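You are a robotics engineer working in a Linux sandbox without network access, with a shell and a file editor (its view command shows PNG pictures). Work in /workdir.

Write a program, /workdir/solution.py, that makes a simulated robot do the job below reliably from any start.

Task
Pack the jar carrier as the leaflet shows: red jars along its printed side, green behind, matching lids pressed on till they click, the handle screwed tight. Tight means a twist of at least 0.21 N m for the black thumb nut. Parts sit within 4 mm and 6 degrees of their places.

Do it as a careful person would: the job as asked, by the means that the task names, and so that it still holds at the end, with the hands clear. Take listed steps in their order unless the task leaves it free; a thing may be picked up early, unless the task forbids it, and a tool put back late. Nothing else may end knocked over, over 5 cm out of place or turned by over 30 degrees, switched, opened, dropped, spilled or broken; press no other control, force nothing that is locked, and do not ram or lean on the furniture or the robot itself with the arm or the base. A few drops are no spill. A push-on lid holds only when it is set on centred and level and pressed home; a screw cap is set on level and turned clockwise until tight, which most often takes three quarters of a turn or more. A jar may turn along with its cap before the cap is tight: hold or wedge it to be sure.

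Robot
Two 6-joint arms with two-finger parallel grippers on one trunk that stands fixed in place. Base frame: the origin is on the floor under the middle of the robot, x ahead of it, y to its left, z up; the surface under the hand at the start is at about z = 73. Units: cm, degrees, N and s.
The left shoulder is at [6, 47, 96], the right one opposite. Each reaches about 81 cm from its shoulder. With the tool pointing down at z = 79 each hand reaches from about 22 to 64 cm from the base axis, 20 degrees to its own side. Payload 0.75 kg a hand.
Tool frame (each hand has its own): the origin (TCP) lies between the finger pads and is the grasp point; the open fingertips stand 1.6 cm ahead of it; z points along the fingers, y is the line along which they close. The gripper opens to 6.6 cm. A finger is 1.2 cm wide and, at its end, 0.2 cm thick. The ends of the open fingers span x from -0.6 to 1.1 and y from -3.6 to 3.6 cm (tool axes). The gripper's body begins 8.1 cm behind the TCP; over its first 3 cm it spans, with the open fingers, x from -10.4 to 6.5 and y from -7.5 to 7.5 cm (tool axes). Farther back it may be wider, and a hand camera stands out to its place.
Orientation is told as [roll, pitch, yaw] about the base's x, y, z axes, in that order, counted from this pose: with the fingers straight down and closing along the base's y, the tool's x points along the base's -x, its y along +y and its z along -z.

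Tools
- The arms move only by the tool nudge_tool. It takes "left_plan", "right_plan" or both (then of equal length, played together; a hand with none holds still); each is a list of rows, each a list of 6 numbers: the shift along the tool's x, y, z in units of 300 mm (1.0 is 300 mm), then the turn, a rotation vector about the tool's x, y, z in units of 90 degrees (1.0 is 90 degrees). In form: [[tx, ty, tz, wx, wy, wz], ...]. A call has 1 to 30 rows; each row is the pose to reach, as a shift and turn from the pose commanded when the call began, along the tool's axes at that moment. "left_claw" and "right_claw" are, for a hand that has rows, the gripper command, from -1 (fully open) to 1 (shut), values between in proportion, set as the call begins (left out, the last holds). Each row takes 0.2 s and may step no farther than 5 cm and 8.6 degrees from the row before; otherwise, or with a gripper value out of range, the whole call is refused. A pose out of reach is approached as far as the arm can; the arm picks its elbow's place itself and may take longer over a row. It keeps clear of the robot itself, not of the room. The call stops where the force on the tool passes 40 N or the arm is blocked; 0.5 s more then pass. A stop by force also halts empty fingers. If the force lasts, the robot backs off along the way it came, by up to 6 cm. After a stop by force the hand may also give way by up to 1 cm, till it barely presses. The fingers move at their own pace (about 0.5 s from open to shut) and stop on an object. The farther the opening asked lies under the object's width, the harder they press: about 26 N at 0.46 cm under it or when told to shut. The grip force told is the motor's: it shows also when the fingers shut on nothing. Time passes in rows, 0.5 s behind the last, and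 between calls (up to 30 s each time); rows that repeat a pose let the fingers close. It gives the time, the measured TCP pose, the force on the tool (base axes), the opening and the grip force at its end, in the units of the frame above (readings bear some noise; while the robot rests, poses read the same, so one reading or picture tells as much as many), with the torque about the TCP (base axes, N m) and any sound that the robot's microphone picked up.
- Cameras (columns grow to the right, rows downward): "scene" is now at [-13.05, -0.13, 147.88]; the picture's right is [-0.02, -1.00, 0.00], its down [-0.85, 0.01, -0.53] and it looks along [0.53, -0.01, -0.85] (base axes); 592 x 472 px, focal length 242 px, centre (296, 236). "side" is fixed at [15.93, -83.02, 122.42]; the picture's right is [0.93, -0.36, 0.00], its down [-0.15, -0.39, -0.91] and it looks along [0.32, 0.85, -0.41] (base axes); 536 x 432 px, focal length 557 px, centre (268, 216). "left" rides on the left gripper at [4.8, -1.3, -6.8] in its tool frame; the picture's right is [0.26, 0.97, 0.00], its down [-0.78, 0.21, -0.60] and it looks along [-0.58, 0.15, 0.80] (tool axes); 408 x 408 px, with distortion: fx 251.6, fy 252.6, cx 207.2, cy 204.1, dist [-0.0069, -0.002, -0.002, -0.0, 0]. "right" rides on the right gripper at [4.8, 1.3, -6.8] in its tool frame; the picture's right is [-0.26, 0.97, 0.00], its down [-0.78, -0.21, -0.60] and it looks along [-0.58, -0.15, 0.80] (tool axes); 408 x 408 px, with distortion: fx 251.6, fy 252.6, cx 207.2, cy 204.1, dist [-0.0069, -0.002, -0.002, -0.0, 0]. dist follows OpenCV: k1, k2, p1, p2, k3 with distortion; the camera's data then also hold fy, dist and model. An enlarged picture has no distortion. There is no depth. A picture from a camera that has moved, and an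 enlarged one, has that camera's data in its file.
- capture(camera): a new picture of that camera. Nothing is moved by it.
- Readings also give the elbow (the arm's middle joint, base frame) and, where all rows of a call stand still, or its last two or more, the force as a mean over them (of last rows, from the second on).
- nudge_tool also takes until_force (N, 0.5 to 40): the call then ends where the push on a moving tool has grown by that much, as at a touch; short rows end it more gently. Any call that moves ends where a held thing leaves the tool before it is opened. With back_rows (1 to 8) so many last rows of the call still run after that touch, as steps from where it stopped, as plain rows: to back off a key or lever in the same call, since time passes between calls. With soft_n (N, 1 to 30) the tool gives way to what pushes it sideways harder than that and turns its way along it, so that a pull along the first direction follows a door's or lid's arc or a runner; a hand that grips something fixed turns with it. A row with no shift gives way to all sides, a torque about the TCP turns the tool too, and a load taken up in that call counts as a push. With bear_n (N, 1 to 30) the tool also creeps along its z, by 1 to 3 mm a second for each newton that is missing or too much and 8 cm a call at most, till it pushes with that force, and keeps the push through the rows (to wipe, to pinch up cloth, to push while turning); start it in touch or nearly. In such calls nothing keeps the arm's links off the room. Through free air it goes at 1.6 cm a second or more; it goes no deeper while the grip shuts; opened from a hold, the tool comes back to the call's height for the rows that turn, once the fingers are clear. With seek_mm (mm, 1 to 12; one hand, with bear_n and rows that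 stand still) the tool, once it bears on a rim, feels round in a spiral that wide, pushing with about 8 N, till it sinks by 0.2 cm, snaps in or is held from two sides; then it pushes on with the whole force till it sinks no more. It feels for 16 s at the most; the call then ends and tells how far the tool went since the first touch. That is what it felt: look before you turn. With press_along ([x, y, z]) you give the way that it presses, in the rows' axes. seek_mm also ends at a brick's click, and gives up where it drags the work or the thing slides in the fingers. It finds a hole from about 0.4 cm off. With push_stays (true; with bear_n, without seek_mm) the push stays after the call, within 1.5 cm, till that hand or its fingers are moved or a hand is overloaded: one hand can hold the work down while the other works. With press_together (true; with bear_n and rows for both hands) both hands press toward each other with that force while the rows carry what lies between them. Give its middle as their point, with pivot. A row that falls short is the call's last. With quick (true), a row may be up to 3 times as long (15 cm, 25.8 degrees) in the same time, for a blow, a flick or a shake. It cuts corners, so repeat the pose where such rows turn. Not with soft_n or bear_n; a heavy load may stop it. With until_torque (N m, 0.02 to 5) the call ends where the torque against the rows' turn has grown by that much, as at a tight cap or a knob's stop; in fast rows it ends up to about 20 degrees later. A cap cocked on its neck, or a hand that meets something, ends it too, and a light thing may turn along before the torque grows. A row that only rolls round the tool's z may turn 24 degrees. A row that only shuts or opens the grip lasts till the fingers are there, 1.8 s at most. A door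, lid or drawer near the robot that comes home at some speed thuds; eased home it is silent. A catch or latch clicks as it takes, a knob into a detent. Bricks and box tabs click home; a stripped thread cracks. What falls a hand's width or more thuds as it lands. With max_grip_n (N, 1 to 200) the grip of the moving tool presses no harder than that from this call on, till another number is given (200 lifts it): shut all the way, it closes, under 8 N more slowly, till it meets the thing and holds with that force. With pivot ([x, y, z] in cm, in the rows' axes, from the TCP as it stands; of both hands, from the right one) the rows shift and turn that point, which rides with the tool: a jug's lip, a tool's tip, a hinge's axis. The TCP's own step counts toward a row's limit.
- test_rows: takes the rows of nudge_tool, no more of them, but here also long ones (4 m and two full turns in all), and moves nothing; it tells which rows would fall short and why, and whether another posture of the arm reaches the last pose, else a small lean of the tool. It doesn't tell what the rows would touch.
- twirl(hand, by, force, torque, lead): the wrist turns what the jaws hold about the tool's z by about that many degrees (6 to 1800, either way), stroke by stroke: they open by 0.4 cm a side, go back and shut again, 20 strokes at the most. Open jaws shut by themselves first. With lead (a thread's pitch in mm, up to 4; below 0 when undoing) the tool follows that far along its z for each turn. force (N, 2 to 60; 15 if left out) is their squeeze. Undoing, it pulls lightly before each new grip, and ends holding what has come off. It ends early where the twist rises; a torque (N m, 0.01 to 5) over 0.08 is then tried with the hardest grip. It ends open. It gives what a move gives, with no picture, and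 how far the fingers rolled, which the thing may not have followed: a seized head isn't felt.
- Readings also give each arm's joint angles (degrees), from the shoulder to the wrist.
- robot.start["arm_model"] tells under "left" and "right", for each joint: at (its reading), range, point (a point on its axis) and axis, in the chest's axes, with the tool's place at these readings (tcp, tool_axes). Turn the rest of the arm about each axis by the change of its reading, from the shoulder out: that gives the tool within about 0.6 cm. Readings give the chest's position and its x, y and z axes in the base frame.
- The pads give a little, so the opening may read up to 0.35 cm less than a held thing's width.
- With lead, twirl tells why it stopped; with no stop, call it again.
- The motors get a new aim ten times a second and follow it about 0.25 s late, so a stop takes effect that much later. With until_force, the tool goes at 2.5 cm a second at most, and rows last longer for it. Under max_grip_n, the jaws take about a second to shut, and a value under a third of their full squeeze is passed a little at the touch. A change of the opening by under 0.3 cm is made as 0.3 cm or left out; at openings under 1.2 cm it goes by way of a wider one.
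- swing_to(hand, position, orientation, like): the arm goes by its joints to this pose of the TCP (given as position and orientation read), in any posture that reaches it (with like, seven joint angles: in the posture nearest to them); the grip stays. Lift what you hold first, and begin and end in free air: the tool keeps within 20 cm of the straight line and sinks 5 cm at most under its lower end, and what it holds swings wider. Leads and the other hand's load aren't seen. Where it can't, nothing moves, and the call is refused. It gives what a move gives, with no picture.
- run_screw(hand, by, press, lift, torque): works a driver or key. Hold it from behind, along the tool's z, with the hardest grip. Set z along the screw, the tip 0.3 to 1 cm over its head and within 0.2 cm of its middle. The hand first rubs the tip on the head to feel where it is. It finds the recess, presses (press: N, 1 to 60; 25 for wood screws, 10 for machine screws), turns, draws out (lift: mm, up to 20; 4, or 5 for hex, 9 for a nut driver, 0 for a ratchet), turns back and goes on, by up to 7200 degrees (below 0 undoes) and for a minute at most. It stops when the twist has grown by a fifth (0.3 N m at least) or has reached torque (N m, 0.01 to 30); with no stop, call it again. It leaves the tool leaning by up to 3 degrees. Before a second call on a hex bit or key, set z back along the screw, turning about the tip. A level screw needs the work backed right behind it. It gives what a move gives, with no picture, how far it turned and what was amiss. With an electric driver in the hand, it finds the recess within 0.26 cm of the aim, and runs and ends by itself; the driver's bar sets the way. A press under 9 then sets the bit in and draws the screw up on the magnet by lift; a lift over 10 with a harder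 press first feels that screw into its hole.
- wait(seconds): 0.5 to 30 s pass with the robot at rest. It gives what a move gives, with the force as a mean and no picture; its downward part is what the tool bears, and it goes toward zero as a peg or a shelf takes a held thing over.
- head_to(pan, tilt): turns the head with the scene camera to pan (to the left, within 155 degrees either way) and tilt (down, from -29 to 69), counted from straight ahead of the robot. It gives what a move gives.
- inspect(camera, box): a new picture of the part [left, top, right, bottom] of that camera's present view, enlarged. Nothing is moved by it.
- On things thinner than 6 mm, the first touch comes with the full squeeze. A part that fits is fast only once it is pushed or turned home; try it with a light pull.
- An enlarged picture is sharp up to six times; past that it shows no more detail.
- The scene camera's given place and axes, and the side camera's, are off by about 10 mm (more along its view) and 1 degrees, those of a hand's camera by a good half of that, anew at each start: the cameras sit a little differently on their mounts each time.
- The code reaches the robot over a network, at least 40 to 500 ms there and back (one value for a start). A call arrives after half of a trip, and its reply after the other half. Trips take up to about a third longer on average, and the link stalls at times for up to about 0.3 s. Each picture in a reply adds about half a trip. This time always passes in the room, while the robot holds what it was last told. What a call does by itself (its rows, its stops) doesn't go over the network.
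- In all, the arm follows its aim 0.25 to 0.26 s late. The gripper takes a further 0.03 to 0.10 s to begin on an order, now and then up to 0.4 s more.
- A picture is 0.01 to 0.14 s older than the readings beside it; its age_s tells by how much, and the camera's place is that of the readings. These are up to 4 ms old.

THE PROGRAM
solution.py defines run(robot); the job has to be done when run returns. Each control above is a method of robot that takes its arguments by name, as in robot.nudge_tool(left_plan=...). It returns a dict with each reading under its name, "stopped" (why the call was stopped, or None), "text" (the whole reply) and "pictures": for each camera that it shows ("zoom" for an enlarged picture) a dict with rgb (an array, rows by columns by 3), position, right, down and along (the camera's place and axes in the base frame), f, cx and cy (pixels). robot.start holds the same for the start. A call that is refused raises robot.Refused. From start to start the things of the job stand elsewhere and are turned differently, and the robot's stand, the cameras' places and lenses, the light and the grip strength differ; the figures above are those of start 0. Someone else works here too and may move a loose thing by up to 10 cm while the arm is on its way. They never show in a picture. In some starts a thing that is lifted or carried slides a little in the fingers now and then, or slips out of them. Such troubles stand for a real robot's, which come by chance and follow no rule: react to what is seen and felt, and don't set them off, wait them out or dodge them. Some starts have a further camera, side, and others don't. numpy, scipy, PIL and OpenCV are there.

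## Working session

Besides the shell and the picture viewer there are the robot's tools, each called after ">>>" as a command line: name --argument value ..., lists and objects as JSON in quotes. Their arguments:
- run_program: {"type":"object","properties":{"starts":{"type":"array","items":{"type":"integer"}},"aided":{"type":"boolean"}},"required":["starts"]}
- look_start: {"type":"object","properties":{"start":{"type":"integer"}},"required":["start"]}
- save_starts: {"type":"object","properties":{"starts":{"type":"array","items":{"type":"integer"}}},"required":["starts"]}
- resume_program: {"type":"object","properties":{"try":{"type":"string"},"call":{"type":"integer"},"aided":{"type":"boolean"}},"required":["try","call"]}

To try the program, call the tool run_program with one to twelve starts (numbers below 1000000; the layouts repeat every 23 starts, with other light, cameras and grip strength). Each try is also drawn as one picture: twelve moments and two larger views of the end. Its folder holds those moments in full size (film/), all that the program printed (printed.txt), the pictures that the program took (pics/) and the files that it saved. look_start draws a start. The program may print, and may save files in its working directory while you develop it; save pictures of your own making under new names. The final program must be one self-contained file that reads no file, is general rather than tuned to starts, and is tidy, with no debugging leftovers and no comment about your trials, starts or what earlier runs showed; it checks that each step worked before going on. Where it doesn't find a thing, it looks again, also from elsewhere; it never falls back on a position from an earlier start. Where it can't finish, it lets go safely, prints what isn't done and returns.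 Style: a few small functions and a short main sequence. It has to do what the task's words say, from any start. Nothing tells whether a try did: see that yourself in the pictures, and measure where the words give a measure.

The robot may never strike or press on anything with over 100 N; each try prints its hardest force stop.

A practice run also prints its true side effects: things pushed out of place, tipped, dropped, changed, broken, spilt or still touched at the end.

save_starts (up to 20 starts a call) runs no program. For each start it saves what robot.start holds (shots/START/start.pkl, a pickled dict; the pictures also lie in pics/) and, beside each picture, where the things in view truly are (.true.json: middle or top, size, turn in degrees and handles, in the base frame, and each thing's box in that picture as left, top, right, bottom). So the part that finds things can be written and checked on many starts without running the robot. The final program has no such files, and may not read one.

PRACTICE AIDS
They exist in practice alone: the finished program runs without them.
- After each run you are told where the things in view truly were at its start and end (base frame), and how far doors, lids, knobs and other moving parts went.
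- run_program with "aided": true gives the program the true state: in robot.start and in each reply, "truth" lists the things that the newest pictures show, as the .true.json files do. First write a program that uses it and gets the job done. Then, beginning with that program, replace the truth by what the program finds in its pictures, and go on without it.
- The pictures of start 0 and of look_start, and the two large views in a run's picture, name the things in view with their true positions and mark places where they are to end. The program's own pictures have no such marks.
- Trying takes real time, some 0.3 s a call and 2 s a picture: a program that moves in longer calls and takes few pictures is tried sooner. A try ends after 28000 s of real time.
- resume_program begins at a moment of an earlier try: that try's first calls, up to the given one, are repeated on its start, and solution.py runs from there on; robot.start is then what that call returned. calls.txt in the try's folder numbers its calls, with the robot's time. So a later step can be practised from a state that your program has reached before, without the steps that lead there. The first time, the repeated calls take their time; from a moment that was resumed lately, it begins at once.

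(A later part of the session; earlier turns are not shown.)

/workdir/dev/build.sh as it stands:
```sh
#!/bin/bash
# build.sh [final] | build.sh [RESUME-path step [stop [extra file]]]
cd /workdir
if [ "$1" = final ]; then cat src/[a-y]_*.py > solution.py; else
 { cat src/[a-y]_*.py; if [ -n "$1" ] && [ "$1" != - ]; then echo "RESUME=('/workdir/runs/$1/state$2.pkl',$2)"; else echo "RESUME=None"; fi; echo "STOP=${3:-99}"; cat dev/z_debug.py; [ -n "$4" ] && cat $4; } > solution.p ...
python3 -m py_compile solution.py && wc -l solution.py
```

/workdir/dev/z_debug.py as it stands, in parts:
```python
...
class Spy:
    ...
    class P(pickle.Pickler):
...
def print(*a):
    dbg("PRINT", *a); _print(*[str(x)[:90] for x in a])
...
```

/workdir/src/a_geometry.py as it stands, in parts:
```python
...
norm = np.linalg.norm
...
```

```bash
cd /workdir && head -40 runs/045_start22/log.txt | cut -c1-200
```

```text
 482    0.0 CLEAR_HANDS
 482    0.0 FIND_THINGS
 485    0.0   look#1 scene mean 0.94 n19 green jar 0.83 d[ 0. -0.  0.]; red jar 0.89 d[ 0.01 -0.02  0.  ]; red jar 0.87 d[0. 0. 0.] 
 485    0.0   look#2 scene mean 0.94 n20 green jar 0.83 d[-0. -0.  0.]; red jar 0.89 d[-0. -0.  0.]; red jar 0.87 d[-0. -0.  0.] 
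 485    0.0 SURVEY lacking []
 485    0.0 STAND_UP handle
 485    0.0 LAY_FLAT handle
 485    0.0 PICK handle left at [56.   12.96] cost 11.8 lean 90 tcp [-1.71  2.11  0.8 ]
 486 1132.4  move l [11] to [57.33 14.79 78.8 ] lean 15 err [-0.87 -0.48 -1.26] 1.2 dq [-0.67  0.33  1.83 -0.46 -1.17 -0.3 ] F [-5.3, 3.7, -0.3] w 2.96
 487 1132.4   look#3 scene mean 0.94 n7 handle 0.99 d[ 0.01  0.   -0.  ] 
 488 1132.4   look#4 left mean 0.47 n5  LOW red lid:0.06 green lid:0.46 green lid:0.03
 489 1137.1  move l [2, 2] to [57.33 14.8  77.2 ] lean 15 err [-0.54 -0.11 -0.82] 0.6 dq [-0.36 -0.25  2.07  0.03 -1.3   0.04] F [-6.2, 3.2, 0.7] w 2.96
 490 1137.1   look#5 left mean 0.53 n5 handle 0.93 d[-0.01 -0.03  0.  ] LOW red lid:0.18 green lid:0.03
 491 1141.2  move l [3, 2] to [57.31 14.78 77.2 ] lean 15 err [-0.6   0.26 -1.39] 1.0 dq [-0.11 -0.03  2.72  0.09 -1.71  0.28] F [2.0, -0.8, -0.4] w 2.96
 492 1141.2   look#6 left mean 0.49 n6 handle 0.86 d[-0.32 -0.   -0.11] LOW red lid:0.32 green lid:0.21 green lid:0.04
 493 1145.6  move l [4, 2] to [57.15 14.78 77.19] lean 15 err [-0.36  0.16 -0.2 ] 0.4 dq [-0.   -1.21  2.86 -0.19 -1.5   0.05] F [-6.0, 2.7, 0.5] w 2.96
 494 1145.6   look#7 left mean 0.42 n5 handle 0.91 d[-0.04 -0.03 -0.02] LOW red lid:0.10 green lid:0.45 green lid:0.05
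 495 1150.0  move l [2, 2] to [57.12 14.74 77.19] lean 15 err [-0.12  0.15 -0.5 ] 0.3 dq [ 0.07 -0.48  1.98 -0.1  -1.63  0.29] F [1.1, -0.4, 0.6] w 2.96
 496 1150.0   look#8 left mean 0.46 n5 handle 0.88 d[-0.01 -0.03 -0.  ] LOW red lid:0.28 green lid:0.43 green lid:0.00
 497 1153.8  move l [1, 2] to [57.09 14.7  75.8 ] lean 15 err [-0.3   0.2  -0.79] 0.5 dq [ 0.01 -0.2   1.95 -0.04 -1.41  0.09] F [-4.4, 2.4, 0.3] w 2.96
 498 1155.4  grip l (0,) w 1.52 f 26.8 F [0.2, 1.5, 2.9]
 499 1159.1  move l [2, 10] to [59.95 17.94 78.97] lean 50 err [ 0.28 -0.06 -0.87] 1.1 dq [-0.08  1.75 -1.53  0.06  0.67 -1.1 ] F [4.0, -2.1, -4.0] w 1.5
 500 1159.1   look#9 scene mean 0.94 n5 handle -1.00 d[0.06 0.16 0.01] tilt 42.0 
 501 1159.1   look#10 left mean 0.95 n1  
 502 1162.9  move l [2, 4] to [59.95 17.94 75.97] lean 50 err [ 0.1   0.15 -0.43] 1.0 dq [-0.07  0.83 -0.37  1.39  0.78 -2.13] F [-1.6, 1.6, 1.2] w 1.5
 503 1164.5  grip l (2.5,) w 2.52 f 0.5 F [-1.2, 1.5, 2.0]
 504 1168.8  move l [7, 8] to [56.9  17.94 81.56] lean 50 err [ 0.38 -0.01 -0.31] 0.9 dq [ 0.02  1.05 -1.19 -0.04  0.69 -0.46] F [3.0, -1.0, -2.0] w 2.5
 505 1168.8   look#11 scene mean 0.94 n6 handle 0.94 d[-0.33  0.15  0.  ] 
 506 1168.8   look#12 left mean 0.25 n1  LOW pot:0.25
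 506 1168.8 PRINT tilt [0]
 506 1168.8 STEP 15  handle
 506 1168.8 PICK handle left at [60.76 16.26] cost 4.0 lean 21 tcp [-0.   -3.22  1.97]
 507 1173.5  move l [7] to [59.66 19.29 78.2 ] lean 21 err [-0.03  0.21 -0.13] 0.3 dq [ 0.19 -0.21  0.73 -0.22 -0.58  0.73] F [-4.9, 1.7, 0.5] w 3.6
 508 1173.5   look#13 scene mean 0.94 n4 handle 0.97 d[-0.02 -0.03 -0.  ] 
 509 1173.5   look#14 left mean 0.98 n1  
 510 1177.0  move l [1, 3] to [59.65 19.26 76.6 ] lean 21 err [-0.02 -0.11  0.  ] 0.3 dq [-0.07  0.17 -0.36 -0.04  0.33  0.11] F [-5.8, 1.8, 1.8] w 3.6
 511 1177.0   look#15 left mean 0.70 n2 handle 0.92 d[ 0.02  0.02 -0.  ] LOW pot:0.47
 512 1179.9  move l [1, 3] to [59.66 19.27 74.96] lean 21 err [-0.16 -0.02 -0.15] 0.3 dq [-0.05 -0.05  0.41 -0.14 -0.22  0.45] F [-4.3, 1.8, 2.0] w 3.6
 513 1181.6  grip l (0,) w 2.12 f 26.8 F [-2.8, 1.4, 1.7]
 513 1181.6 BRING carrier [ 0.   0.  11.8]
```

```bash
cd /workdir && export OMP_NUM_THREADS=1 OPENBLAS_NUM_THREADS=1; rm -rf /tmp/src_046; cp -r src /tmp/src_046; dev/build.sh - 0 99
```

```text
2482 solution.py
```

>>> run_program --starts '[112,113,114,115,116,117,118,119,120,121,122,123]'

```text
start 112: the program ran to its end; ended at 1354 s after 768 calls; force stops 0; side effects: none; picture: runs/046_start112/film.png
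truly, at the start (base frame, cm): jar carrier middle [56.8, 4.6, 80.5], turned -94.0 degrees; long divider middle [45.0, -20.2, 75.4], turned -83.0 degrees; short divider middle [38.1, -21.0, 75.4], turned -83.0 degrees; short divider middle [41.5, -20.6, 75.4], turned -83.0 degrees; smooth paste jar middle [38.7, 8.0, 76.4], turned -59.0 degrees; smooth paste jar middle [48.8, 21.3, 76.4], turned -88.0 degrees; smooth paste jar middle [62.3, 22.0, 76.4], turned -97.0 degrees; crunchy paste jar middle [37.4, 23.8, 76.4], turned -78.0 degrees; crunchy paste jar middle [47.2, 29.3, 76.4], turned 83.0 degrees; crunchy paste jar middle [61.4, 29.3, 76.4], turned -95.0 degrees; carrier handle middle [50.0, 35.6, 73.8], turned -2.0 degrees; red jar lid middle [53.6, -12.2, 73.7], turned -113.0 degrees; red jar lid middle [52.9, -22.0, 73.7], turned -101.0 degrees; red jar lid middle [54.5, -31.5, 73.7], turned -63.0 degrees; green jar lid middle [62.2, -12.4, 73.7], turned -97.0 degrees; green jar lid middle [70.7, -16.7, 73.7], turned -89.0 degrees
truly, at the end (base frame, cm): jar carrier middle [40.2, 4.0, 80.5], turned -87.0 degrees; long divider middle [40.2, 4.0, 75.6], turned -87.0 degrees; short divider middle [40.1, 7.3, 75.6], turned -178.0 degrees; short divider middle [40.4, 0.7, 75.6], turned -177.0 degrees; smooth paste jar middle [37.2, 3.9, 77.2], turned -7.0 degrees; smooth paste jar middle [37.4, -2.8, 77.2], turned -100.0 degrees; smooth paste jar middle [36.7, 10.5, 77.2], turned -19.0 degrees; crunchy paste jar middle [43.5, 4.1, 77.2], turned -120.0 degrees; crunchy paste jar middle [43.3, 10.7, 77.2], turned 120.0 degrees; crunchy paste jar middle [43.8, -2.4, 77.2], turned -137.0 degrees; carrier handle middle [40.2, 4.1, 85.6], turned -88.0 degrees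; red jar lid middle [37.2, 3.9, 80.3], turned -61.0 degrees; red jar lid middle [37.4, -2.8, 80.3], turned -159.0 degrees; red jar lid middle [36.7, 10.5, 80.3], turned 57.0 degrees; green jar lid middle [43.5, 4.1, 80.3], turned -79.0 degrees; green jar lid middle [43.3, 10.7, 80.3], turned -55.0 degrees
Looking again: stopped in row 6 (left hand): the held thing left the tool; the commanded p
Looking again: the red jar is not where it was
Looking again: stopped in row 6 (left hand): the held thing left the tool; the commanded p
The carrier is packed.
calls 768 sim 1353.3 real 2434

start 113: the program ran to its end; ended at 1431 s after 749 calls; force stops 0; side effects: none; picture: runs/046_start113/film.png
truly, at the start (base frame, cm): jar carrier middle [51.1, -7.1, 80.5], turned -95.0 degrees; long divider middle [44.6, -34.8, 75.4], turned -109.0 degrees; short divider middle [38.0, -32.6, 75.4], turned -109.0 degrees; short divider middle [41.3, -33.7, 75.4], turned -109.0 degrees; smooth paste jar middle [43.5, 11.3, 76.4], turned -79.0 degrees; smooth paste jar middle [51.8, 10.1, 76.4], turned -99.0 degrees; smooth paste jar middle [61.3, 10.4, 76.4], turned -89.0 degrees; crunchy paste jar middle [45.3, 20.5, 76.4], turned -102.0 degrees; crunchy paste jar middle [55.2, 18.7, 76.4], turned -88.0 degrees; crunchy paste jar middle [69.8, 16.0, 76.4], turned 27.0 degrees; carrier handle middle [51.7, 26.5, 73.8], turned 0.0 degrees; red jar lid middle [53.7, -24.4, 73.7], turned -95.0 degrees; red jar lid middle [53.5, -32.6, 73.7], turned -96.0 degrees; red jar lid middle [52.8, -41.7, 73.7], turned -90.0 degrees; green jar lid middle [62.2, -24.0, 73.7], turned -95.0 degrees; green jar lid middle [61.4, -32.3, 73.7], turned -87.0 degrees
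truly, at the end (base frame, cm): jar carrier middle [40.0, -1.9, 80.5], turned -94.0 degrees; long divider middle [40.0, -1.9, 75.6], turned -94.0 degrees; short divider middle [40.2, 1.4, 75.6], turned 175.0 degrees; short divider middle [39.8, -5.1, 75.6], turned 176.0 degrees; smooth paste jar middle [36.3, -8.3, 77.2], turned -158.0 degrees; smooth paste jar middle [36.9, -1.6, 77.2], turned -73.0 degrees; smooth paste jar middle [37.3, 4.9, 77.2], turned -109.0 degrees; crunchy paste jar middle [43.4, -2.1, 77.2], turned -121.0 degrees; crunchy paste jar middle [42.8, -8.7, 77.2], turned -167.0 degrees; crunchy paste jar middle [43.9, 4.6, 77.2], turned 68.0 degrees; carrier handle middle [40.0, -1.8, 85.6], turned -94.0 degrees; red jar lid middle [36.3, -8.3, 80.3], turned -160.0 degrees; red jar lid middle [36.9, -1.6, 80.3], turned -69.0 degrees; red jar lid middle [37.3, 4.9, 80.3], turned 11.0 degrees; green jar lid middle [43.9, 4.6, 80.3], turned -10.0 degrees; green jar lid middle [43.4, -2.1, 80.3], turned -32.0 degrees
The carrier is packed.
calls 749 sim 1430.5 real 2572

start 114: the program ran to its end; ended at 1497 s after 729 calls; force stops 0; side effects: none; picture: runs/046_start114/film.png
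truly, at the start (base frame, cm): jar carrier middle [54.4, -0.1, 80.5], turned -89.0 degrees; long divider middle [44.8, -26.5, 75.4], turned -107.0 degrees; short divider middle [38.1, -24.4, 75.4], turned -107.0 degrees; short divider middle [41.5, -25.5, 75.4], turned -107.0 degrees; smooth paste jar middle [42.7, 9.8, 76.4], turned -87.0 degrees; smooth paste jar middle [51.5, 16.1, 76.4], turned -94.0 degrees; smooth paste jar middle [62.8, 17.0, 76.4], turned -97.0 degrees; crunchy paste jar middle [43.2, 20.2, 76.4], turned -57.0 degrees; crunchy paste jar middle [54.5, 24.3, 76.4], turned -89.0 degrees; crunchy paste jar middle [64.1, 24.7, 76.4], turned -77.0 degrees; carrier handle middle [51.1, 30.4, 73.8], turned 0.0 degrees; red jar lid middle [54.7, -19.1, 73.7], turned -96.0 degrees; red jar lid middle [54.0, -26.6, 73.7], turned -90.0 degrees; red jar lid middle [54.6, -36.0, 73.7], turned -165.0 degrees; green jar lid middle [63.0, -18.3, 73.7], turned -87.0 degrees; green jar lid middle [70.1, -28.4, 73.7], turned -94.0 degrees
truly, at the end (base frame, cm): jar carrier middle [39.4, -3.0, 80.5], turned -93.0 degrees; long divider middle [39.4, -2.9, 75.6], turned -93.0 degrees; short divider middle [39.6, 0.4, 75.6], turned 177.0 degrees; short divider middle [39.2, -6.2, 75.6], turned 177.0 degrees; smooth paste jar middle [36.2, -2.9, 77.2], turned -105.0 degrees; smooth paste jar middle [35.9, -9.5, 77.2], turned -111.0 degrees; smooth paste jar middle [36.5, 3.8, 77.2], turned -115.0 degrees; crunchy paste jar middle [42.5, -9.7, 77.2], turned -133.0 degrees; crunchy paste jar middle [42.8, -3.2, 77.2], turned -120.0 degrees; crunchy paste jar middle [42.9, 3.4, 77.2], turned -17.0 degrees; carrier handle middle [39.4, -3.0, 85.6], turned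 -93.0 degrees; red jar lid middle [35.9, -9.5, 80.3], turned -173.0 degrees; red jar lid middle [36.2, -2.9, 80.3], turned -47.0 degrees; red jar lid middle [36.5, 3.8, 80.3], turned -62.0 degrees; green jar lid middle [42.9, 3.4, 80.3], turned 2.0 degrees; green jar lid middle [42.8, -3.2, 80.3], turned -21.0 degrees
Looking again: the long divider is not where it was
Looking again: the long divider is not where it was
The carrier is packed.
calls 729 sim 1496.0 real 2608

start 115: the program ran to its end; ended at 1162 s after 704 calls; force stops 0; side effects: none; picture: runs/046_start115/film.png
truly, at the start (base frame, cm): jar carrier middle [54.0, -1.0, 80.5], turned -90.0 degrees; long divider middle [46.9, -26.4, 75.4], turned -88.0 degrees; short divider middle [39.9, -26.6, 75.4], turned -88.0 degrees; short divider middle [43.4, -26.5, 75.4], turned -88.0 degrees; smooth paste jar middle [39.7, 14.7, 76.4], turned 81.0 degrees; smooth paste jar middle [49.1, 17.3, 76.4], turned -91.0 degrees; smooth paste jar middle [61.2, 15.3, 76.4], turned -95.0 degrees; crunchy paste jar middle [41.9, 25.0, 76.4], turned -94.0 degrees; crunchy paste jar middle [51.5, 25.4, 76.4], turned -117.0 degrees; crunchy paste jar middle [61.7, 23.0, 76.4], turned 5.0 degrees; carrier handle middle [55.6, 31.7, 73.8], turned -1.0 degrees; red jar lid middle [53.4, -17.6, 73.7], turned -77.0 degrees; red jar lid middle [40.8, -14.7, 73.7], turned -100.0 degrees; red jar lid middle [53.7, -35.2, 73.7], turned -87.0 degrees; green jar lid middle [61.6, -17.0, 73.7], turned -95.0 degrees; green jar lid middle [54.3, -27.2, 73.7], turned -90.0 degrees
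truly, at the end (base frame, cm): jar carrier middle [41.2, -1.0, 80.5], turned -92.0 degrees; long divider middle [41.2, -1.0, 75.6], turned -92.0 degrees; short divider middle [41.3, 2.3, 75.6], turned 178.0 degrees; short divider middle [41.1, -4.4, 75.6], turned 178.0 degrees; smooth paste jar middle [38.2, 5.8, 77.2], turned 154.0 degrees; smooth paste jar middle [38.1, -0.6, 77.2], turned -108.0 degrees; smooth paste jar middle [37.7, -7.5, 77.2], turned -97.0 degrees; crunchy paste jar middle [44.5, -1.0, 77.2], turned -125.0 degrees; crunchy paste jar middle [44.9, 5.5, 77.2], turned -104.0 degrees; crunchy paste jar middle [44.4, -7.8, 77.2], turned -28.0 degrees; carrier handle middle [41.2, -1.0, 85.6], turned -92.0 degrees; red jar lid middle [38.1, -0.6, 80.3], turned -31.0 degrees; red jar lid middle [38.2, 5.8, 80.3], turned 6.0 degrees; red jar lid middle [37.7, -7.5, 80.3], turned -164.0 degrees; green jar lid middle [44.9, 5.5, 80.3], turned -23.0 degrees; green jar lid middle [44.4, -7.8, 80.3], turned -91.0 degrees
Looking again: the nut is not where it was
The carrier is packed.
calls 704 sim 1161.8 real 2219

start 116: the program ran to its end; ended at 1415 s after 756 calls; force stops 0; side effects: none; picture: runs/046_start116/film.png
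truly, at the start (base frame, cm): jar carrier middle [57.3, 3.9, 80.5], turned -91.0 degrees; long divider middle [42.0, -23.2, 75.4], turned -86.0 degrees; short divider middle [35.0, -23.7, 75.4], turned -86.0 degrees; short divider middle [38.5, -23.4, 75.4], turned -86.0 degrees; smooth paste jar middle [41.4, 16.2, 76.4], turned -115.0 degrees; smooth paste jar middle [52.3, 20.3, 76.4], turned -95.0 degrees; smooth paste jar middle [63.6, 20.7, 76.4], turned -98.0 degrees; crunchy paste jar middle [41.7, 27.9, 76.4], turned -123.0 degrees; crunchy paste jar middle [51.0, 28.9, 76.4], turned -82.0 degrees; crunchy paste jar middle [69.2, 30.1, 76.4], turned -73.0 degrees; carrier handle middle [51.0, 34.9, 73.8], turned 2.0 degrees; red jar lid middle [52.2, -13.1, 73.7], turned -83.0 degrees; red jar lid middle [49.5, -20.3, 73.7], turned -87.0 degrees; red jar lid middle [53.8, -27.6, 73.7], turned -89.0 degrees; green jar lid middle [63.0, -13.2, 73.7], turned 24.0 degrees; green jar lid middle [65.8, -22.4, 73.7], turned -100.0 degrees
truly, at the end (base frame, cm): jar carrier middle [41.8, -0.7, 80.5], turned -90.0 degrees; long divider middle [41.9, -0.7, 75.6], turned -90.0 degrees; short divider middle [41.9, 2.6, 75.6], turned -180.0 degrees; short divider middle [41.9, -4.0, 75.6], turned -179.0 degrees; smooth paste jar middle [38.6, -0.5, 77.2], turned -99.0 degrees; smooth paste jar middle [38.6, -7.4, 77.2], turned -108.0 degrees; smooth paste jar middle [38.5, 5.9, 77.2], turned -112.0 degrees; crunchy paste jar middle [45.3, -7.2, 77.2], turned 148.0 degrees; crunchy paste jar middle [45.3, -0.7, 77.2], turned -140.0 degrees; crunchy paste jar middle [45.2, 6.1, 77.2], turned 3.0 degrees; carrier handle middle [41.8, -0.7, 85.6], turned -90.0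 degrees; red jar lid middle [38.5, 5.9, 80.3], turned -112.0 degrees; red jar lid middle [38.6, -7.4, 80.3], turned -145.0 degrees; red jar lid middle [38.6, -0.5, 80.3], turned -58.0 degrees; green jar lid middle [45.3, -0.7, 80.3], turned 130.0 degrees; green jar lid middle [45.2, 6.1, 80.3], turned -68.0 degrees
The carrier is packed.
calls 756 sim 1414.5 real 2525

start 117: the program ran to its end; ended at 1158 s after 672 calls; force stops 0; side effects: none; picture: runs/046_start117/film.png
truly, at the start (base frame, cm): jar carrier middle [55.3, -0.1, 80.5], turned -96.0 degrees; long divider middle [43.5, -28.8, 75.4], turned -92.0 degrees; short divider middle [36.5, -28.6, 75.4], turned -92.0 degrees; short divider middle [40.0, -28.7, 75.4], turned -92.0 degrees; smooth paste jar middle [36.3, 8.9, 76.4], turned -93.0 degrees; smooth paste jar middle [47.5, 17.3, 76.4], turned -96.0 degrees; smooth paste jar middle [63.5, 17.0, 76.4], turned -101.0 degrees; crunchy paste jar middle [37.5, 19.5, 76.4], turned -106.0 degrees; crunchy paste jar middle [52.8, 25.8, 76.4], turned -104.0 degrees; crunchy paste jar middle [60.6, 25.5, 76.4], turned -80.0 degrees; carrier handle middle [53.0, 31.5, 73.8], turned 0.0 degrees; red jar lid middle [48.8, -18.2, 73.7], turned -92.0 degrees; red jar lid middle [53.0, -26.2, 73.7], turned -98.0 degrees; red jar lid middle [53.8, -34.6, 73.7], turned -65.0 degrees; green jar lid middle [60.8, -17.9, 73.7], turned -132.0 degrees; green jar lid middle [63.0, -27.1, 73.7], turned -96.0 degrees
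truly, at the end (base frame, cm): jar carrier middle [40.4, -0.6, 80.5], turned -94.0 degrees; long divider middle [40.4, -0.6, 75.6], turned -94.0 degrees; short divider middle [40.7, 2.7, 75.6], turned 176.0 degrees; short divider middle [40.0, -3.9, 75.6], turned 176.0 degrees; smooth paste jar middle [36.7, -6.9, 77.2], turned -128.0 degrees; smooth paste jar middle [37.3, -0.3, 77.2], turned -85.0 degrees; smooth paste jar middle [37.7, 6.4, 77.2], turned -120.0 degrees; crunchy paste jar middle [44.3, 5.8, 77.2], turned -110.0 degrees; crunchy paste jar middle [43.3, -7.4, 77.2], turned 176.0 degrees; crunchy paste jar middle [43.7, -0.8, 77.2], turned -84.0 degrees; carrier handle middle [40.4, -0.6, 85.6], turned -95.0 degrees; red jar lid middle [37.7, 6.4, 80.3], turned -127.0 degrees; red jar lid middle [36.7, -6.9, 80.3], turned -177.0 degrees; red jar lid middle [37.3, -0.3, 80.3], turned -55.0 degrees; green jar lid middle [44.3, 5.8, 80.3], turned -76.0 degrees; green jar lid middle [43.3, -7.4, 80.3], turned -71.0 degrees
The carrier is packed.
calls 672 sim 1157.8 real 2203

start 118: the program ran to its end; ended at 1236 s after 710 calls; force stops 0; side effects: none; picture: runs/046_start118/film.png
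truly, at the start (base frame, cm): jar carrier middle [56.4, -6.3, 80.5], turned -93.0 degrees; long divider middle [43.7, -33.0, 75.4], turned -85.0 degrees; short divider middle [36.8, -33.6, 75.4], turned -85.0 degrees; short divider middle [40.3, -33.3, 75.4], turned -85.0 degrees; smooth paste jar middle [40.4, 11.9, 76.4], turned -96.0 degrees; smooth paste jar middle [41.1, 2.2, 76.4], turned 90.0 degrees; smooth paste jar middle [50.0, 10.5, 76.4], turned -105.0 degrees; crunchy paste jar middle [45.9, 19.4, 76.4], turned -95.0 degrees; crunchy paste jar middle [59.2, 11.0, 76.4], turned -58.0 degrees; crunchy paste jar middle [70.5, 19.0, 76.4], turned -98.0 degrees; carrier handle middle [48.0, 25.2, 73.8], turned 0.0 degrees; red jar lid middle [55.1, -22.9, 73.7], turned -76.0 degrees; red jar lid middle [50.7, -31.6, 73.7], turned -93.0 degrees; red jar lid middle [53.5, -39.1, 73.7], turned -88.0 degrees; green jar lid middle [62.5, -23.3, 73.7], turned -90.0 degrees; green jar lid middle [58.1, -31.2, 73.7], turned -97.0 degrees
truly, at the end (base frame, cm): jar carrier middle [40.6, -1.7, 80.5], turned -92.0 degrees; long divider middle [40.6, -1.8, 75.6], turned -92.0 degrees; short divider middle [40.5, -5.1, 75.6], turned -180.0 degrees; short divider middle [40.7, 1.5, 75.6], turned 178.0 degrees; smooth paste jar middle [37.6, 5.0, 77.2], turned -7.0 degrees; smooth paste jar middle [37.2, -1.6, 77.2], turned 104.0 degrees; smooth paste jar middle [37.2, -8.4, 77.2], turned -61.0 degrees; crunchy paste jar middle [43.8, -8.4, 77.2], turned -172.0 degrees; crunchy paste jar middle [43.9, -1.8, 77.2], turned -88.0 degrees; crunchy paste jar middle [44.2, 4.8, 77.2], turned -99.0 degrees; carrier handle middle [40.7, -1.7, 85.6], turned -92.0 degrees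; red jar lid middle [37.2, -8.4, 80.3], turned -167.0 degrees; red jar lid middle [37.2, -1.6, 80.3], turned -110.0 degrees; red jar lid middle [37.6, 5.0, 80.3], turned 1.0 degrees; green jar lid middle [43.9, -1.8, 80.3], turned 14.0 degrees; green jar lid middle [43.8, -8.4, 80.3], turned -143.0 degrees
The carrier is packed.
calls 710 sim 1235.3 real 2234

start 119: the program ran to its end; ended at 1319 s after 657 calls; force stops 0; side effects: none; picture: runs/046_start119/film.png
truly, at the start (base frame, cm): jar carrier middle [49.9, -0.6, 80.5], turned -84.0 degrees; long divider middle [44.1, -27.9, 75.4], turned -72.0 degrees; short divider middle [37.4, -30.1, 75.4], turned -72.0 degrees; short divider middle [40.7, -29.0, 75.4], turned -72.0 degrees; smooth paste jar middle [36.1, 10.0, 76.4], turned -98.0 degrees; smooth paste jar middle [63.5, 4.5, 76.4], turned -114.0 degrees; smooth paste jar middle [60.7, 17.0, 76.4], turned 175.0 degrees; crunchy paste jar middle [44.8, 20.0, 76.4], turned -86.0 degrees; crunchy paste jar middle [53.0, 23.1, 76.4], turned 61.0 degrees; crunchy paste jar middle [67.4, 25.9, 76.4], turned -80.0 degrees; carrier handle middle [50.6, 31.7, 73.8], turned 0.0 degrees; red jar lid middle [53.6, -18.2, 73.7], turned -64.0 degrees; red jar lid middle [55.6, -27.7, 73.7], turned -86.0 degrees; red jar lid middle [53.4, -35.9, 73.7], turned -94.0 degrees; green jar lid middle [64.2, -13.9, 73.7], turned -94.0 degrees; green jar lid middle [63.7, -27.5, 73.7], turned 110.0 degrees
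truly, at the end (base frame, cm): jar carrier middle [41.1, -1.5, 80.5], turned -86.0 degrees; long divider middle [41.1, -1.5, 75.6], turned -86.0 degrees; short divider middle [40.9, 1.8, 75.6], turned -177.0 degrees; short divider middle [41.3, -4.8, 75.6], turned -176.0 degrees; smooth paste jar middle [38.0, -1.7, 77.2], turned -94.0 degrees; smooth paste jar middle [37.4, 4.9, 77.2], turned -95.0 degrees; smooth paste jar middle [38.3, -8.4, 77.2], turned 164.0 degrees; crunchy paste jar middle [44.5, -1.2, 77.2], turned -112.0 degrees; crunchy paste jar middle [45.0, -7.9, 77.2], turned -9.0 degrees; crunchy paste jar middle [44.1, 5.3, 77.2], turned -106.0 degrees; carrier handle middle [41.1, -1.4, 85.6], turned -86.0 degrees; red jar lid middle [38.0, -1.7, 80.3], turned 0.0 degrees; red jar lid middle [38.3, -8.4, 80.3], turned -126.0 degrees; red jar lid middle [37.4, 4.9, 80.3], turned 31.0 degrees; green jar lid middle [44.5, -1.2, 80.3], turned -1.0 degrees; green jar lid middle [45.0, -7.9, 80.3], turned 144.0 degrees
The carrier is packed.
calls 657 sim 1318.8 real 2386

start 120: the program ran to its end; ended at 1650 s after 877 calls; force stops 0; side effects: none; picture: runs/046_start120/film.png
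truly, at the start (base frame, cm): jar carrier middle [59.0, 9.0, 80.5], turned -90.0 degrees; long divider middle [48.2, -18.2, 75.4], turned -88.0 degrees; short divider middle [41.2, -18.5, 75.4], turned -88.0 degrees; short divider middle [44.7, -18.4, 75.4], turned -88.0 degrees; smooth paste jar middle [45.3, 25.4, 76.4], turned 27.0 degrees; smooth paste jar middle [54.7, 26.5, 76.4], turned -105.0 degrees; smooth paste jar middle [65.2, 26.9, 76.4], turned -89.0 degrees; crunchy paste jar middle [47.0, 33.8, 76.4], turned -104.0 degrees; crunchy paste jar middle [55.1, 35.6, 76.4], turned 96.0 degrees; crunchy paste jar middle [74.8, 31.3, 76.4], turned 113.0 degrees; carrier handle middle [58.0, 41.5, 73.8], turned 0.0 degrees; red jar lid middle [56.7, -7.3, 73.7], turned -87.0 degrees; red jar lid middle [55.1, -16.1, 73.7], turned 148.0 degrees; red jar lid middle [58.5, -26.1, 73.7], turned -104.0 degrees; green jar lid middle [66.2, -10.3, 73.7], turned -112.0 degrees; green jar lid middle [65.6, -18.3, 73.7], turned -1.0 degrees
truly, at the end (base frame, cm): jar carrier middle [45.8, 3.0, 80.5], turned -88.0 degrees; long divider middle [45.8, 3.0, 75.6], turned -89.0 degrees; short divider middle [45.8, 6.2, 75.6], turned -176.0 degrees; short divider middle [45.9, -0.3, 75.6], turned -178.0 degrees; smooth paste jar middle [42.5, 3.0, 77.2], turned 17.0 degrees; smooth paste jar middle [42.9, -3.6, 77.2], turned -134.0 degrees; smooth paste jar middle [42.4, 9.5, 77.2], turned -87.0 degrees; crunchy paste jar middle [49.2, 3.2, 77.2], turned 169.0 degrees; crunchy paste jar middle [49.3, -3.5, 77.2], turned 7.0 degrees; crunchy paste jar middle [49.0, 9.7, 77.2], turned -171.0 degrees; carrier handle middle [45.9, 2.9, 85.6], turned -88.0 degrees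; red jar lid middle [42.5, 3.0, 80.3], turned -102.0 degrees; red jar lid middle [42.9, -3.6, 80.3], turned 45.0 degrees; red jar lid middle [42.4, 9.5, 80.3], turned 18.0 degrees; green jar lid middle [49.2, 3.2, 80.3], turned -126.0 degrees; green jar lid middle [49.3, -3.5, 80.3], turned -15.0 degrees
Looking again: the green jar is not where it was
The carrier is packed.
calls 877 sim 1649.4 real 2777

start 121: the program ran to its end; ended at 1247 s after 667 calls; force stops 0; side effects: none; picture: runs/046_start121/film.png
truly, at the start (base frame, cm): jar carrier middle [53.5, -1.7, 80.5], turned -97.0 degrees; long divider middle [47.1, -30.3, 75.4], turned -78.0 degrees; short divider middle [40.3, -31.7, 75.4], turned -78.0 degrees; short divider middle [43.7, -31.0, 75.4], turned -78.0 degrees; smooth paste jar middle [38.5, 10.8, 76.4], turned -59.0 degrees; smooth paste jar middle [49.1, 17.4, 76.4], turned -87.0 degrees; smooth paste jar middle [60.5, 15.3, 76.4], turned -71.0 degrees; crunchy paste jar middle [38.5, 21.7, 76.4], turned -99.0 degrees; crunchy paste jar middle [49.0, 24.6, 76.4], turned -83.0 degrees; crunchy paste jar middle [59.8, 25.6, 76.4], turned -98.0 degrees; carrier handle middle [53.0, 31.5, 73.8], turned 0.0 degrees; red jar lid middle [54.6, -19.5, 73.7], turned -96.0 degrees; red jar lid middle [54.0, -26.6, 73.7], turned -90.0 degrees; red jar lid middle [54.9, -35.4, 73.7], turned -90.0 degrees; green jar lid middle [62.5, -18.3, 73.7], turned -90.0 degrees; green jar lid middle [71.5, -27.7, 73.7], turned -86.0 degrees
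truly, at the end (base frame, cm): jar carrier middle [41.8, 0.2, 80.5], turned -99.0 degrees; long divider middle [41.8, 0.2, 75.6], turned -99.0 degrees; short divider middle [41.3, -3.1, 75.6], turned -9.0 degrees; short divider middle [42.4, 3.4, 75.6], turned -9.0 degrees; smooth paste jar middle [37.6, -5.8, 77.2], turned -52.0 degrees; smooth paste jar middle [38.6, 0.8, 77.2], turned -64.0 degrees; smooth paste jar middle [39.7, 7.3, 77.2], turned -64.0 degrees; crunchy paste jar middle [45.0, -0.1, 77.2], turned -124.0 degrees; crunchy paste jar middle [46.2, 6.4, 77.2], turned -77.0 degrees; crunchy paste jar middle [44.2, -6.8, 77.2], turned 178.0 degrees; carrier handle middle [41.8, 0.3, 85.6], turned -98.0 degrees; red jar lid middle [37.6, -5.8, 80.3], turned -179.0 degrees; red jar lid middle [38.6, 0.8, 80.3], turned -83.0 degrees; red jar lid middle [39.7, 7.3, 80.3], turned 6.0 degrees; green jar lid middle [45.0, -0.1, 80.3], turned 6.0 degrees; green jar lid middle [46.2, 6.4, 80.3], turned -50.0 degrees
The carrier is packed.
calls 667 sim 1246.3 real 2258

start 122: the program ran to its end; ended at 1291 s after 704 calls; force stops 1, the hardest at 40 N; side effects: none; picture: runs/046_start122/film.png
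truly, at the start (base frame, cm): jar carrier middle [57.1, -2.3, 80.5], turned -88.0 degrees; long divider middle [45.4, -25.5, 75.4], turned -64.0 degrees; short divider middle [39.1, -28.7, 75.4], turned -64.0 degrees; short divider middle [42.2, -27.1, 75.4], turned -64.0 degrees; smooth paste jar middle [41.1, 16.0, 76.4], turned 0.0 degrees; smooth paste jar middle [51.7, 15.1, 76.4], turned -59.0 degrees; smooth paste jar middle [60.2, 14.6, 76.4], turned 16.0 degrees; crunchy paste jar middle [37.0, 23.1, 76.4], turned -78.0 degrees; crunchy paste jar middle [47.9, 25.6, 76.4], turned -75.0 degrees; crunchy paste jar middle [57.5, 25.3, 76.4], turned -118.0 degrees; carrier handle middle [53.0, 31.5, 73.8], turned 0.0 degrees; red jar lid middle [54.0, -18.3, 73.7], turned -90.0 degrees; red jar lid middle [54.0, -26.6, 73.7], turned -90.0 degrees; red jar lid middle [54.2, -36.6, 73.7], turned -88.0 degrees; green jar lid middle [62.5, -18.3, 73.7], turned -90.0 degrees; green jar lid middle [69.7, -28.7, 73.7], turned -98.0 degrees
truly, at the end (base frame, cm): jar carrier middle [40.8, -1.4, 80.5], turned -90.0 degrees; long divider middle [40.8, -1.5, 75.6], turned -90.0 degrees; short divider middle [40.9, -4.9, 75.6], turned 179.0 degrees; short divider middle [40.8, 1.7, 75.6], turned 179.0 degrees; smooth paste jar middle [37.6, -1.5, 77.2], turned 0.0 degrees; smooth paste jar middle [37.6, -8.1, 77.2], turned -60.0 degrees; smooth paste jar middle [37.7, 5.2, 77.2], turned 90.0 degrees; crunchy paste jar middle [44.4, 5.1, 77.2], turned -64.0 degrees; crunchy paste jar middle [44.2, -1.5, 77.2], turned -121.0 degrees; crunchy paste jar middle [44.1, -8.1, 77.2], turned 167.0 degrees; carrier handle middle [40.8, -1.4, 85.6], turned -90.0 degrees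; red jar lid middle [37.6, -1.5, 80.3], turned -45.0 degrees; red jar lid middle [37.6, -8.1, 80.3], turned -166.0 degrees; red jar lid middle [37.7, 5.2, 80.3], turned 17.0 degrees; green jar lid middle [44.2, -1.5, 80.3], turned -92.0 degrees; green jar lid middle [44.4, 5.1, 80.3], turned -38.0 degrees
Looking again: stopped in row 8 (left hand): the force on the tool passed its limit at 40 
Looking again: the fingers did not get round the handle
The carrier is packed.
calls 704 sim 1290.9 real 2345

start 123: the program ran to its end; ended at 1197 s after 711 calls; force stops 0; side effects: none; picture: runs/046_start123/film.png
truly, at the start (base frame, cm): jar carrier middle [52.9, -5.2, 80.5], turned -92.0 degrees; long divider middle [46.9, -35.2, 75.4], turned -98.0 degrees; short divider middle [40.0, -34.3, 75.4], turned -98.0 degrees; short divider middle [43.4, -34.8, 75.4], turned -98.0 degrees; smooth paste jar middle [42.1, 12.6, 76.4], turned -85.0 degrees; smooth paste jar middle [53.5, 12.5, 76.4], turned -10.0 degrees; smooth paste jar middle [61.5, 11.1, 76.4], turned -101.0 degrees; crunchy paste jar middle [39.0, 20.6, 76.4], turned -79.0 degrees; crunchy paste jar middle [52.9, 20.2, 76.4], turned -83.0 degrees; crunchy paste jar middle [72.2, 15.9, 76.4], turned -59.0 degrees; carrier handle middle [58.4, 26.4, 73.8], turned 2.0 degrees; red jar lid middle [52.3, -21.5, 73.7], turned -86.0 degrees; red jar lid middle [54.7, -30.3, 73.7], turned -84.0 degrees; red jar lid middle [55.4, -40.3, 73.7], turned -105.0 degrees; green jar lid middle [62.3, -21.7, 73.7], turned -91.0 degrees; green jar lid middle [63.6, -31.7, 73.7], turned -82.0 degrees
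truly, at the end (base frame, cm): jar carrier middle [41.4, -1.9, 80.5], turned -94.0 degrees; long divider middle [41.4, -1.8, 75.6], turned -94.0 degrees; short divider middle [41.7, 1.4, 75.6], turned 176.0 degrees; short divider middle [41.2, -5.1, 75.6], turned 176.0 degrees; smooth paste jar middle [38.2, -1.7, 77.2], turned -88.0 degrees; smooth paste jar middle [37.7, -8.3, 77.2], turned -43.0 degrees; smooth paste jar middle [38.7, 4.9, 77.2], turned -90.0 degrees; crunchy paste jar middle [44.8, -2.3, 77.2], turned -157.0 degrees; crunchy paste jar middle [44.4, -8.9, 77.2], turned -148.0 degrees; crunchy paste jar middle [45.2, 4.4, 77.2], turned -32.0 degrees; carrier handle middle [41.3, -1.8, 85.6], turned -94.0 degrees; red jar lid middle [37.7, -8.3, 80.3], turned -150.0 degrees; red jar lid middle [38.2, -1.7, 80.3], turned -57.0 degrees; red jar lid middle [38.7, 4.9, 80.3], turned -94.0 degrees; green jar lid middle [44.8, -2.3, 80.3], turned -35.0 degrees; green jar lid middle [45.2, 4.4, 80.3], turned 5.0 degrees
Looking again: the green jar is not where it was
The carrier is packed.
calls 711 sim 1196.8 real 2241
```

```bash
cd /workdir; ls dev; ls runs/046_start122 | grep -v '^o[0-9]' | head -30; grep -n "passed its limit" -B14 -A14 runs/046_start122/log.txt | cut -c1-230 | head -70
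```

```text
base0.py
base1.py
build.sh
calib0.py
calib1.py
errs.py
finger.py
kin0.py
layouts.py
lib.py
mont.py
par.sh
smoke.py
sub.py
t_detect.py
t_ground.py
t_hand.py
t_leaf.py
t_mount.py
t_plan.py
t_plan0.py
t_pot.py
t_room.py
t_route.py
t_sag.py
t_snap.py
t_survey.py
t_tip.py
t_tip2.py
t_upset.py
tools.py
views.py
vis0.py
x_after.py
x_body.py
x_edge.py
x_edge2.py
x_flip.py
x_inspect.py
x_nut.py
x_recover.py
x_retrace.py
x_sysid.py
x_tilt.py
x_tilt2.py
x_topple.py
z_debug.py
calls.txt
film
film.png
log.txt
moves.pkl
pics
printed.txt
solution.py
state0.pkl
state1.pkl
state10.pkl
state11.pkl
state12.pkl
state13.pkl
state14.pkl
state15.pkl
state16.pkl
state17.pkl
state2.pkl
state3.pkl
state4.pkl
state5.pkl
state6.pkl
state7.pkl
state8.pkl
state9.pkl
562- 446  793.5   look#198 scene mean 0.94 n10 red lid 0.96 d[0.02 0.05 0.  ]; short divider 0.97 d[ 0. -0.  0.]; short divider -1.00 d[0.   0.01 0.  ] 
563- 447  793.5   look#199 right mean 0.89 n7 short divider 0.84 d[ 0.02 -0.01 -0.  ] 
564- 447  793.5    FAULTS [0.1  0.12 0.09 0.09 0.2  0.28 0.19 0.16 0.29 0.1  0.18 0.35 0.19 0.17 0.28]
565- 447  793.5 CLEAR_HANDS
566- 448  798.4  move r [2, 12] to [ 30. -38. 100.] lean 40 err [-0.11 -0.08  0.4 ] 1.2 dq [ 0.06 -1.29  0.04 -0.45 -0.15  0.41] F [1.6, -0.4, 0.4] w 6.09
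567- 449  798.4   look#200 scene mean 0.92 n15 red jar 0.92 d[-0.01 -0.01  0.  ]; green jar 0.89 d[0.   0.01 0.  ]; green jar 0.82 d[0.   0.01 0.  ] 
568- 449  798.4 INSPECT [] [0.1  0.12 0.09 0.11 0.19 0.3  0.2  0.17 0.33 0.12 0.16 0.37 0.2  0.19 0.32  inf  inf  inf]
569- 449  798.4 STEP 15  handle
570- 449  798.4 PICK handle left at [52.79 31.4 ] cost 6.1 lean 15 tcp [-0.   -1.11  1.96]
571- 450  803.7  move l [8, 2] to [51.67 31.4  78.19] lean 15 err [-0.17  0.29 -0.56] 0.7 dq [0.24 0.62 0.08 0.03 0.01 0.23] F [0.3, 0.4, 1.8] w 3.57
572- 451  803.7   look#201 scene mean 0.83 n2 handle 0.70 d[-0.   -0.22 -0.  ] 
573- 452  803.7   look#202 left mean 0.62 n1 handle 0.62 d[ 0.38  2.52 -2.11] 
574- 453  810.1  move l [12, 6] to [51.67 31.19 76.58] lean 15 err [ 0.18 -0.13  1.34] 1.0 dq [-0.02 -1.59  0.11 -0.13  0.82  0.13] F [-10.1, 3.6, 25.5] w 3.45
575- 454  810.1   look#203 left mean 0.70 n1 handle 0.70 d[ 0.05  0.24 -0.12] 
576: 455  813.3    TEXT nudge_tool stops so far: 1, the hardest at 40 N | stopped in row 8 (left hand): the force on the tool passed its limit at 40 N (the readings are from after the stop); the commanded pose is now the measured 
577: 455  813.3 PRINT Looking again: stopped in row 8 (left hand): the force on the tool passed its limit at 40 N (the readings are from after the stop); the commanded pose is now the measured one
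578- 455  813.3 CLEAR_HANDS
579- 456  817.7    TEXT nudge_tool stops so far: 1, the hardest at 40 N
580- 456  817.7  move l [2, 7] to [ 30.  38. 100.] lean 40 err [0.01 0.07 0.39] 0.9 dq [ 0.01 -0.81 -0.2   0.26 -0.04 -0.23] F [2.0, -0.8, -0.3] w 3.57
581- 457  818.6    TEXT swing_to stops so far: 1, the hardest at 40 N
582- 457  818.6 FIND_THINGS
583- 460  818.6   look#204 scene mean 0.92 n20 red jar 0.94 d[0.   0.02 0.  ]; green jar 0.89 d[-0.   -0.02  0.  ]; green jar 0.86 d[-0.    0.01  0.  ] 
584- 460  818.6   look#205 scene mean 0.92 n20 red jar 0.94 d[-0. -0.  0.]; green jar 0.89 d[-0. -0.  0.]; green jar 0.86 d[-0.  0.  0.] 
585- 460  818.6 SURVEY lacking []
586- 460  818.6 PICK handle left at [52.19 33.02] cost 6.9 lean 15 tcp [-0.   -1.11  1.96]
587- 461  826.1    TEXT nudge_tool stops so far: 1, the hardest at 40 N
588- 461  826.1  move l [7, 2] to [51.08 33.03 78.19] lean 15 err [-0.34  0.07 -1.14] 1.3 dq [ 0.    1.48 -0.14 -0.26 -0.1   0.54] F [0.4, 0.2, 1.4] w 3.57
589- 462  826.1   look#206 scene mean 0.76 n2 handle 0.60 d[ 0.02 -0.01  0.  ] 
590- 463  826.1   look#207 left mean 0.64 n1 handle 0.64 d[-0.19  0.04  0.48] 
591- 464  830.0    TEXT nudge_tool stops so far: 1, the hardest at 40 N
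```

```bash
cd /workdir && cat > dev/measure.py <<'E'
# reads "start: cx cy yaw | kind x y [yaw] ..." lines and tells the worst offsets in the carrier's frame
import sys, numpy as np
for line in sys.stdin:
    if not line.strip(): continue
    name, rest = line.split(':'); c, jars, shorts = [np.array(p.split(), float) for p in rest.split('|')]
    a = np.radians(c[2] + 90); R = np.array([[np.cos(a), -np.sin(a)], [np.sin(a), np.cos(a)]])
    J = (jars.reshape(-1, 2) - c[:2]) @ R
    cells = np.array([(x, y) for x in (-3.3, 3.3) for y in (-6.6, 0, 6.6)])
    e = [min(np.linalg.norm(j - cells[3 * (k // 3):3 * (k // 3) + 3], axis=1)) for k, j in enumerate(J)]
    S = shorts.reshape(-1, 3); P = (S[:, :2] - c[:2]) @ R
    print(name, 'jars', np.round(e, 2), 'shorts', np.round(np.hypot(P[:, 0], np.abs(P[:, 1]) - 3.3), 2), ((S[:, 2] - c[2]) % 180 - 90).round())
E
python3 dev/measure.py <<'E'
112: 40.2 4.0 -87 | 37.2 3.9 37.4 -2.8 36.7 10.5 43.5 4.1 43.3 10.7 43.8 -2.4 | 40.1 7.3 -178 40.4 0.7 -177
113: 40.0 -1.9 -94 | 36.3 -8.3 36.9 -1.6 37.3 4.9 43.4 -2.1 42.8 -8.7 43.9 4.6 | 40.2 1.4 175 39.8 -5.1 176
114: 39.4 -3.0 -93 | 36.2 -2.9 35.9 -9.5 36.5 3.8 42.5 -9.7 42.8 -3.2 42.9 3.4 | 39.6 0.4 177 39.2 -6.2 177
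115: 41.2 -1.0 -92 | 38.2 5.8 38.1 -0.6 37.7 -7.5 44.5 -1.0 44.9 5.5 44.4 -7.8 | 41.3 2.3 178 41.1 -4.4 178
116: 41.8 -0.7 -90 | 38.6 -0.5 38.6 -7.4 38.5 5.9 45.3 -7.2 45.3 -0.7 45.2 6.1 | 41.9 2.6 -180 41.9 -4.0 -179
117: 40.4 -0.6 -94 | 36.7 -6.9 37.3 -0.3 37.7 6.4 44.3 5.8 43.3 -7.4 43.7 -0.8 | 40.7 2.7 176 40.0 -3.9 176
118: 40.6 -1.7 -92 | 37.6 5.0 37.2 -1.6 37.2 -8.4 43.8 -8.4 43.9 -1.8 44.2 4.8 | 40.5 -5.1 -180 40.7 1.5 178
119: 41.1 -1.5 -86 | 38.0 -1.7 37.4 4.9 38.3 -8.4 44.5 -1.2 45.0 -7.9 44.1 5.3 | 40.9 1.8 -177 41.3 -4.8 -176
120: 45.8 3.0 -88 | 42.5 3.0 42.9 -3.6 42.4 9.5 49.2 3.2 49.3 -3.5 49.0 9.7 | 45.8 6.2 -176 45.9 -0.3 -178
121: 41.8 0.2 -99 | 37.6 -5.8 38.6 0.8 39.7 7.3 45.0 -0.1 46.2 6.4 44.2 -6.8 | 41.3 -3.1 -9 42.4 3.4 -9
122: 40.8 -1.4 -90 | 37.6 -1.5 37.6 -8.1 37.7 5.2 44.4 5.1 44.2 -1.5 44.1 -8.1 | 40.9 -4.9 179 40.8 1.7 179
123: 41.4 -1.9 -94 | 38.2 -1.7 37.7 -8.3 38.7 4.9 44.8 -2.3 44.4 -8.9 45.2 4.4 | 41.7 1.4 176 41.2 -5.1 176
E
for s in 112 113 114 115 116 117 118 119 120 121 122 123; do echo -n "$s: "; grep -i "screw\|twist" runs/046_start$s/log.txt | tail -2 | cut -c1-110 | tr '\n' '|'; echo; done
```

```text
112 jars [0.3  0.15 0.16 0.07 0.16 0.04] shorts [0.07 0.03] [-1.  0.]
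113 jars [0.07 0.2  0.13 0.11 0.03 0.21] shorts [0.03 0.1 ] [-1.  0.]
114 jars [0.12 0.16 0.06 0.16 0.11 0.14] shorts [0.11 0.1 ] [0. 0.]
115 jars [0.11 0.35 0.03 0.12 0.17 0.16] shorts [0.02 0.1 ] [0. 0.]
116 jars [0.22 0.14 0.   0.22 0.2  0.22] shorts [0.1 0.1] [0. 1.]
117 jars [0.08 0.2  0.23 0.15 0.07 0.03] shorts [0.07 0.17] [0. 0.]
118 jars [0.07 0.1  0.25 0.13 0.02 0.07] shorts [0.1 0.1] [2. 0.]
119 jars [0.19 0.07 0.09 0.13 0.15 0.17] shorts [0.03 0.03] [-1.  0.]
120 jars [0.12 0.2  0.13 0.13 0.03 0.13] shorts [0.15 0.02] [2. 0.]
121 jars [0.09 0.1  0.14 0.22 0.23 0.18] shorts [0.04 0.1 ] [0. 0.]
122 jars [0.14 0.14 0.2  0.32 0.14 0.1 ] shorts [0.22 0.2 ] [-1. -1.]
123 jars [0.1  0.07 0.13 0.2  0.25 0.07] shorts [0.07 0.1 ] [0. 0.]
112:  746 1313.3  SCREW (7,) twist 0.0 nut z 13.69| 760 1342.8  SCREW (7,) twist 0.45 nut z 13.57|
113:  726 1384.0  SCREW (7,) twist 0.0 nut z 13.62| 741 1419.4  SCREW (7,) twist 0.34 nut z 13.50|
114:  706 1449.2  SCREW (7,) twist 0.0 nut z 13.66| 721 1482.3  SCREW (7,) twist 0.38 nut z 13.53|
115:  683 1125.8  SCREW (7,) twist 0.0 nut z 13.64| 696 1151.8  SCREW (7,) twist 0.34 nut z 13.54|
116:  729 1360.0  SCREW (7,) twist 0.0 nut z 13.61| 748 1402.7  SCREW (7,) twist 0.39 nut z 13.49|
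117:  652 1117.8  SCREW (7,) twist 0.0 nut z 13.63| 664 1146.5  SCREW (7,) twist 0.37 nut z 13.51|
118:  687 1195.2  SCREW (7,) twist 0.0 nut z 13.63| 702 1225.3  SCREW (7,) twist 0.34 nut z 13.52|
119:  634 1271.0  SCREW (7,) twist 0.0 nut z 13.60| 649 1307.4  SCREW (7,) twist 0.39 nut z 13.48|
120:  857 1610.2  SCREW (7,) twist 0.0 nut z 13.58| 869 1638.0  SCREW (7,) twist 0.42 nut z 13.46|
121:  648 1210.0  SCREW (7,) twist 0.0 nut z 13.63| 659 1235.1  SCREW (7,) twist 0.38 nut z 13.51|
122:  681 1244.7  SCREW (7,) twist 0.0 nut z 13.62| 696 1277.9  SCREW (7,) twist 0.34 nut z 13.50|
123:  692 1163.3  SCREW (7,) twist 0.0 nut z 13.64| 703 1187.0  SCREW (7,) twist 0.37 nut z 13.53|
```

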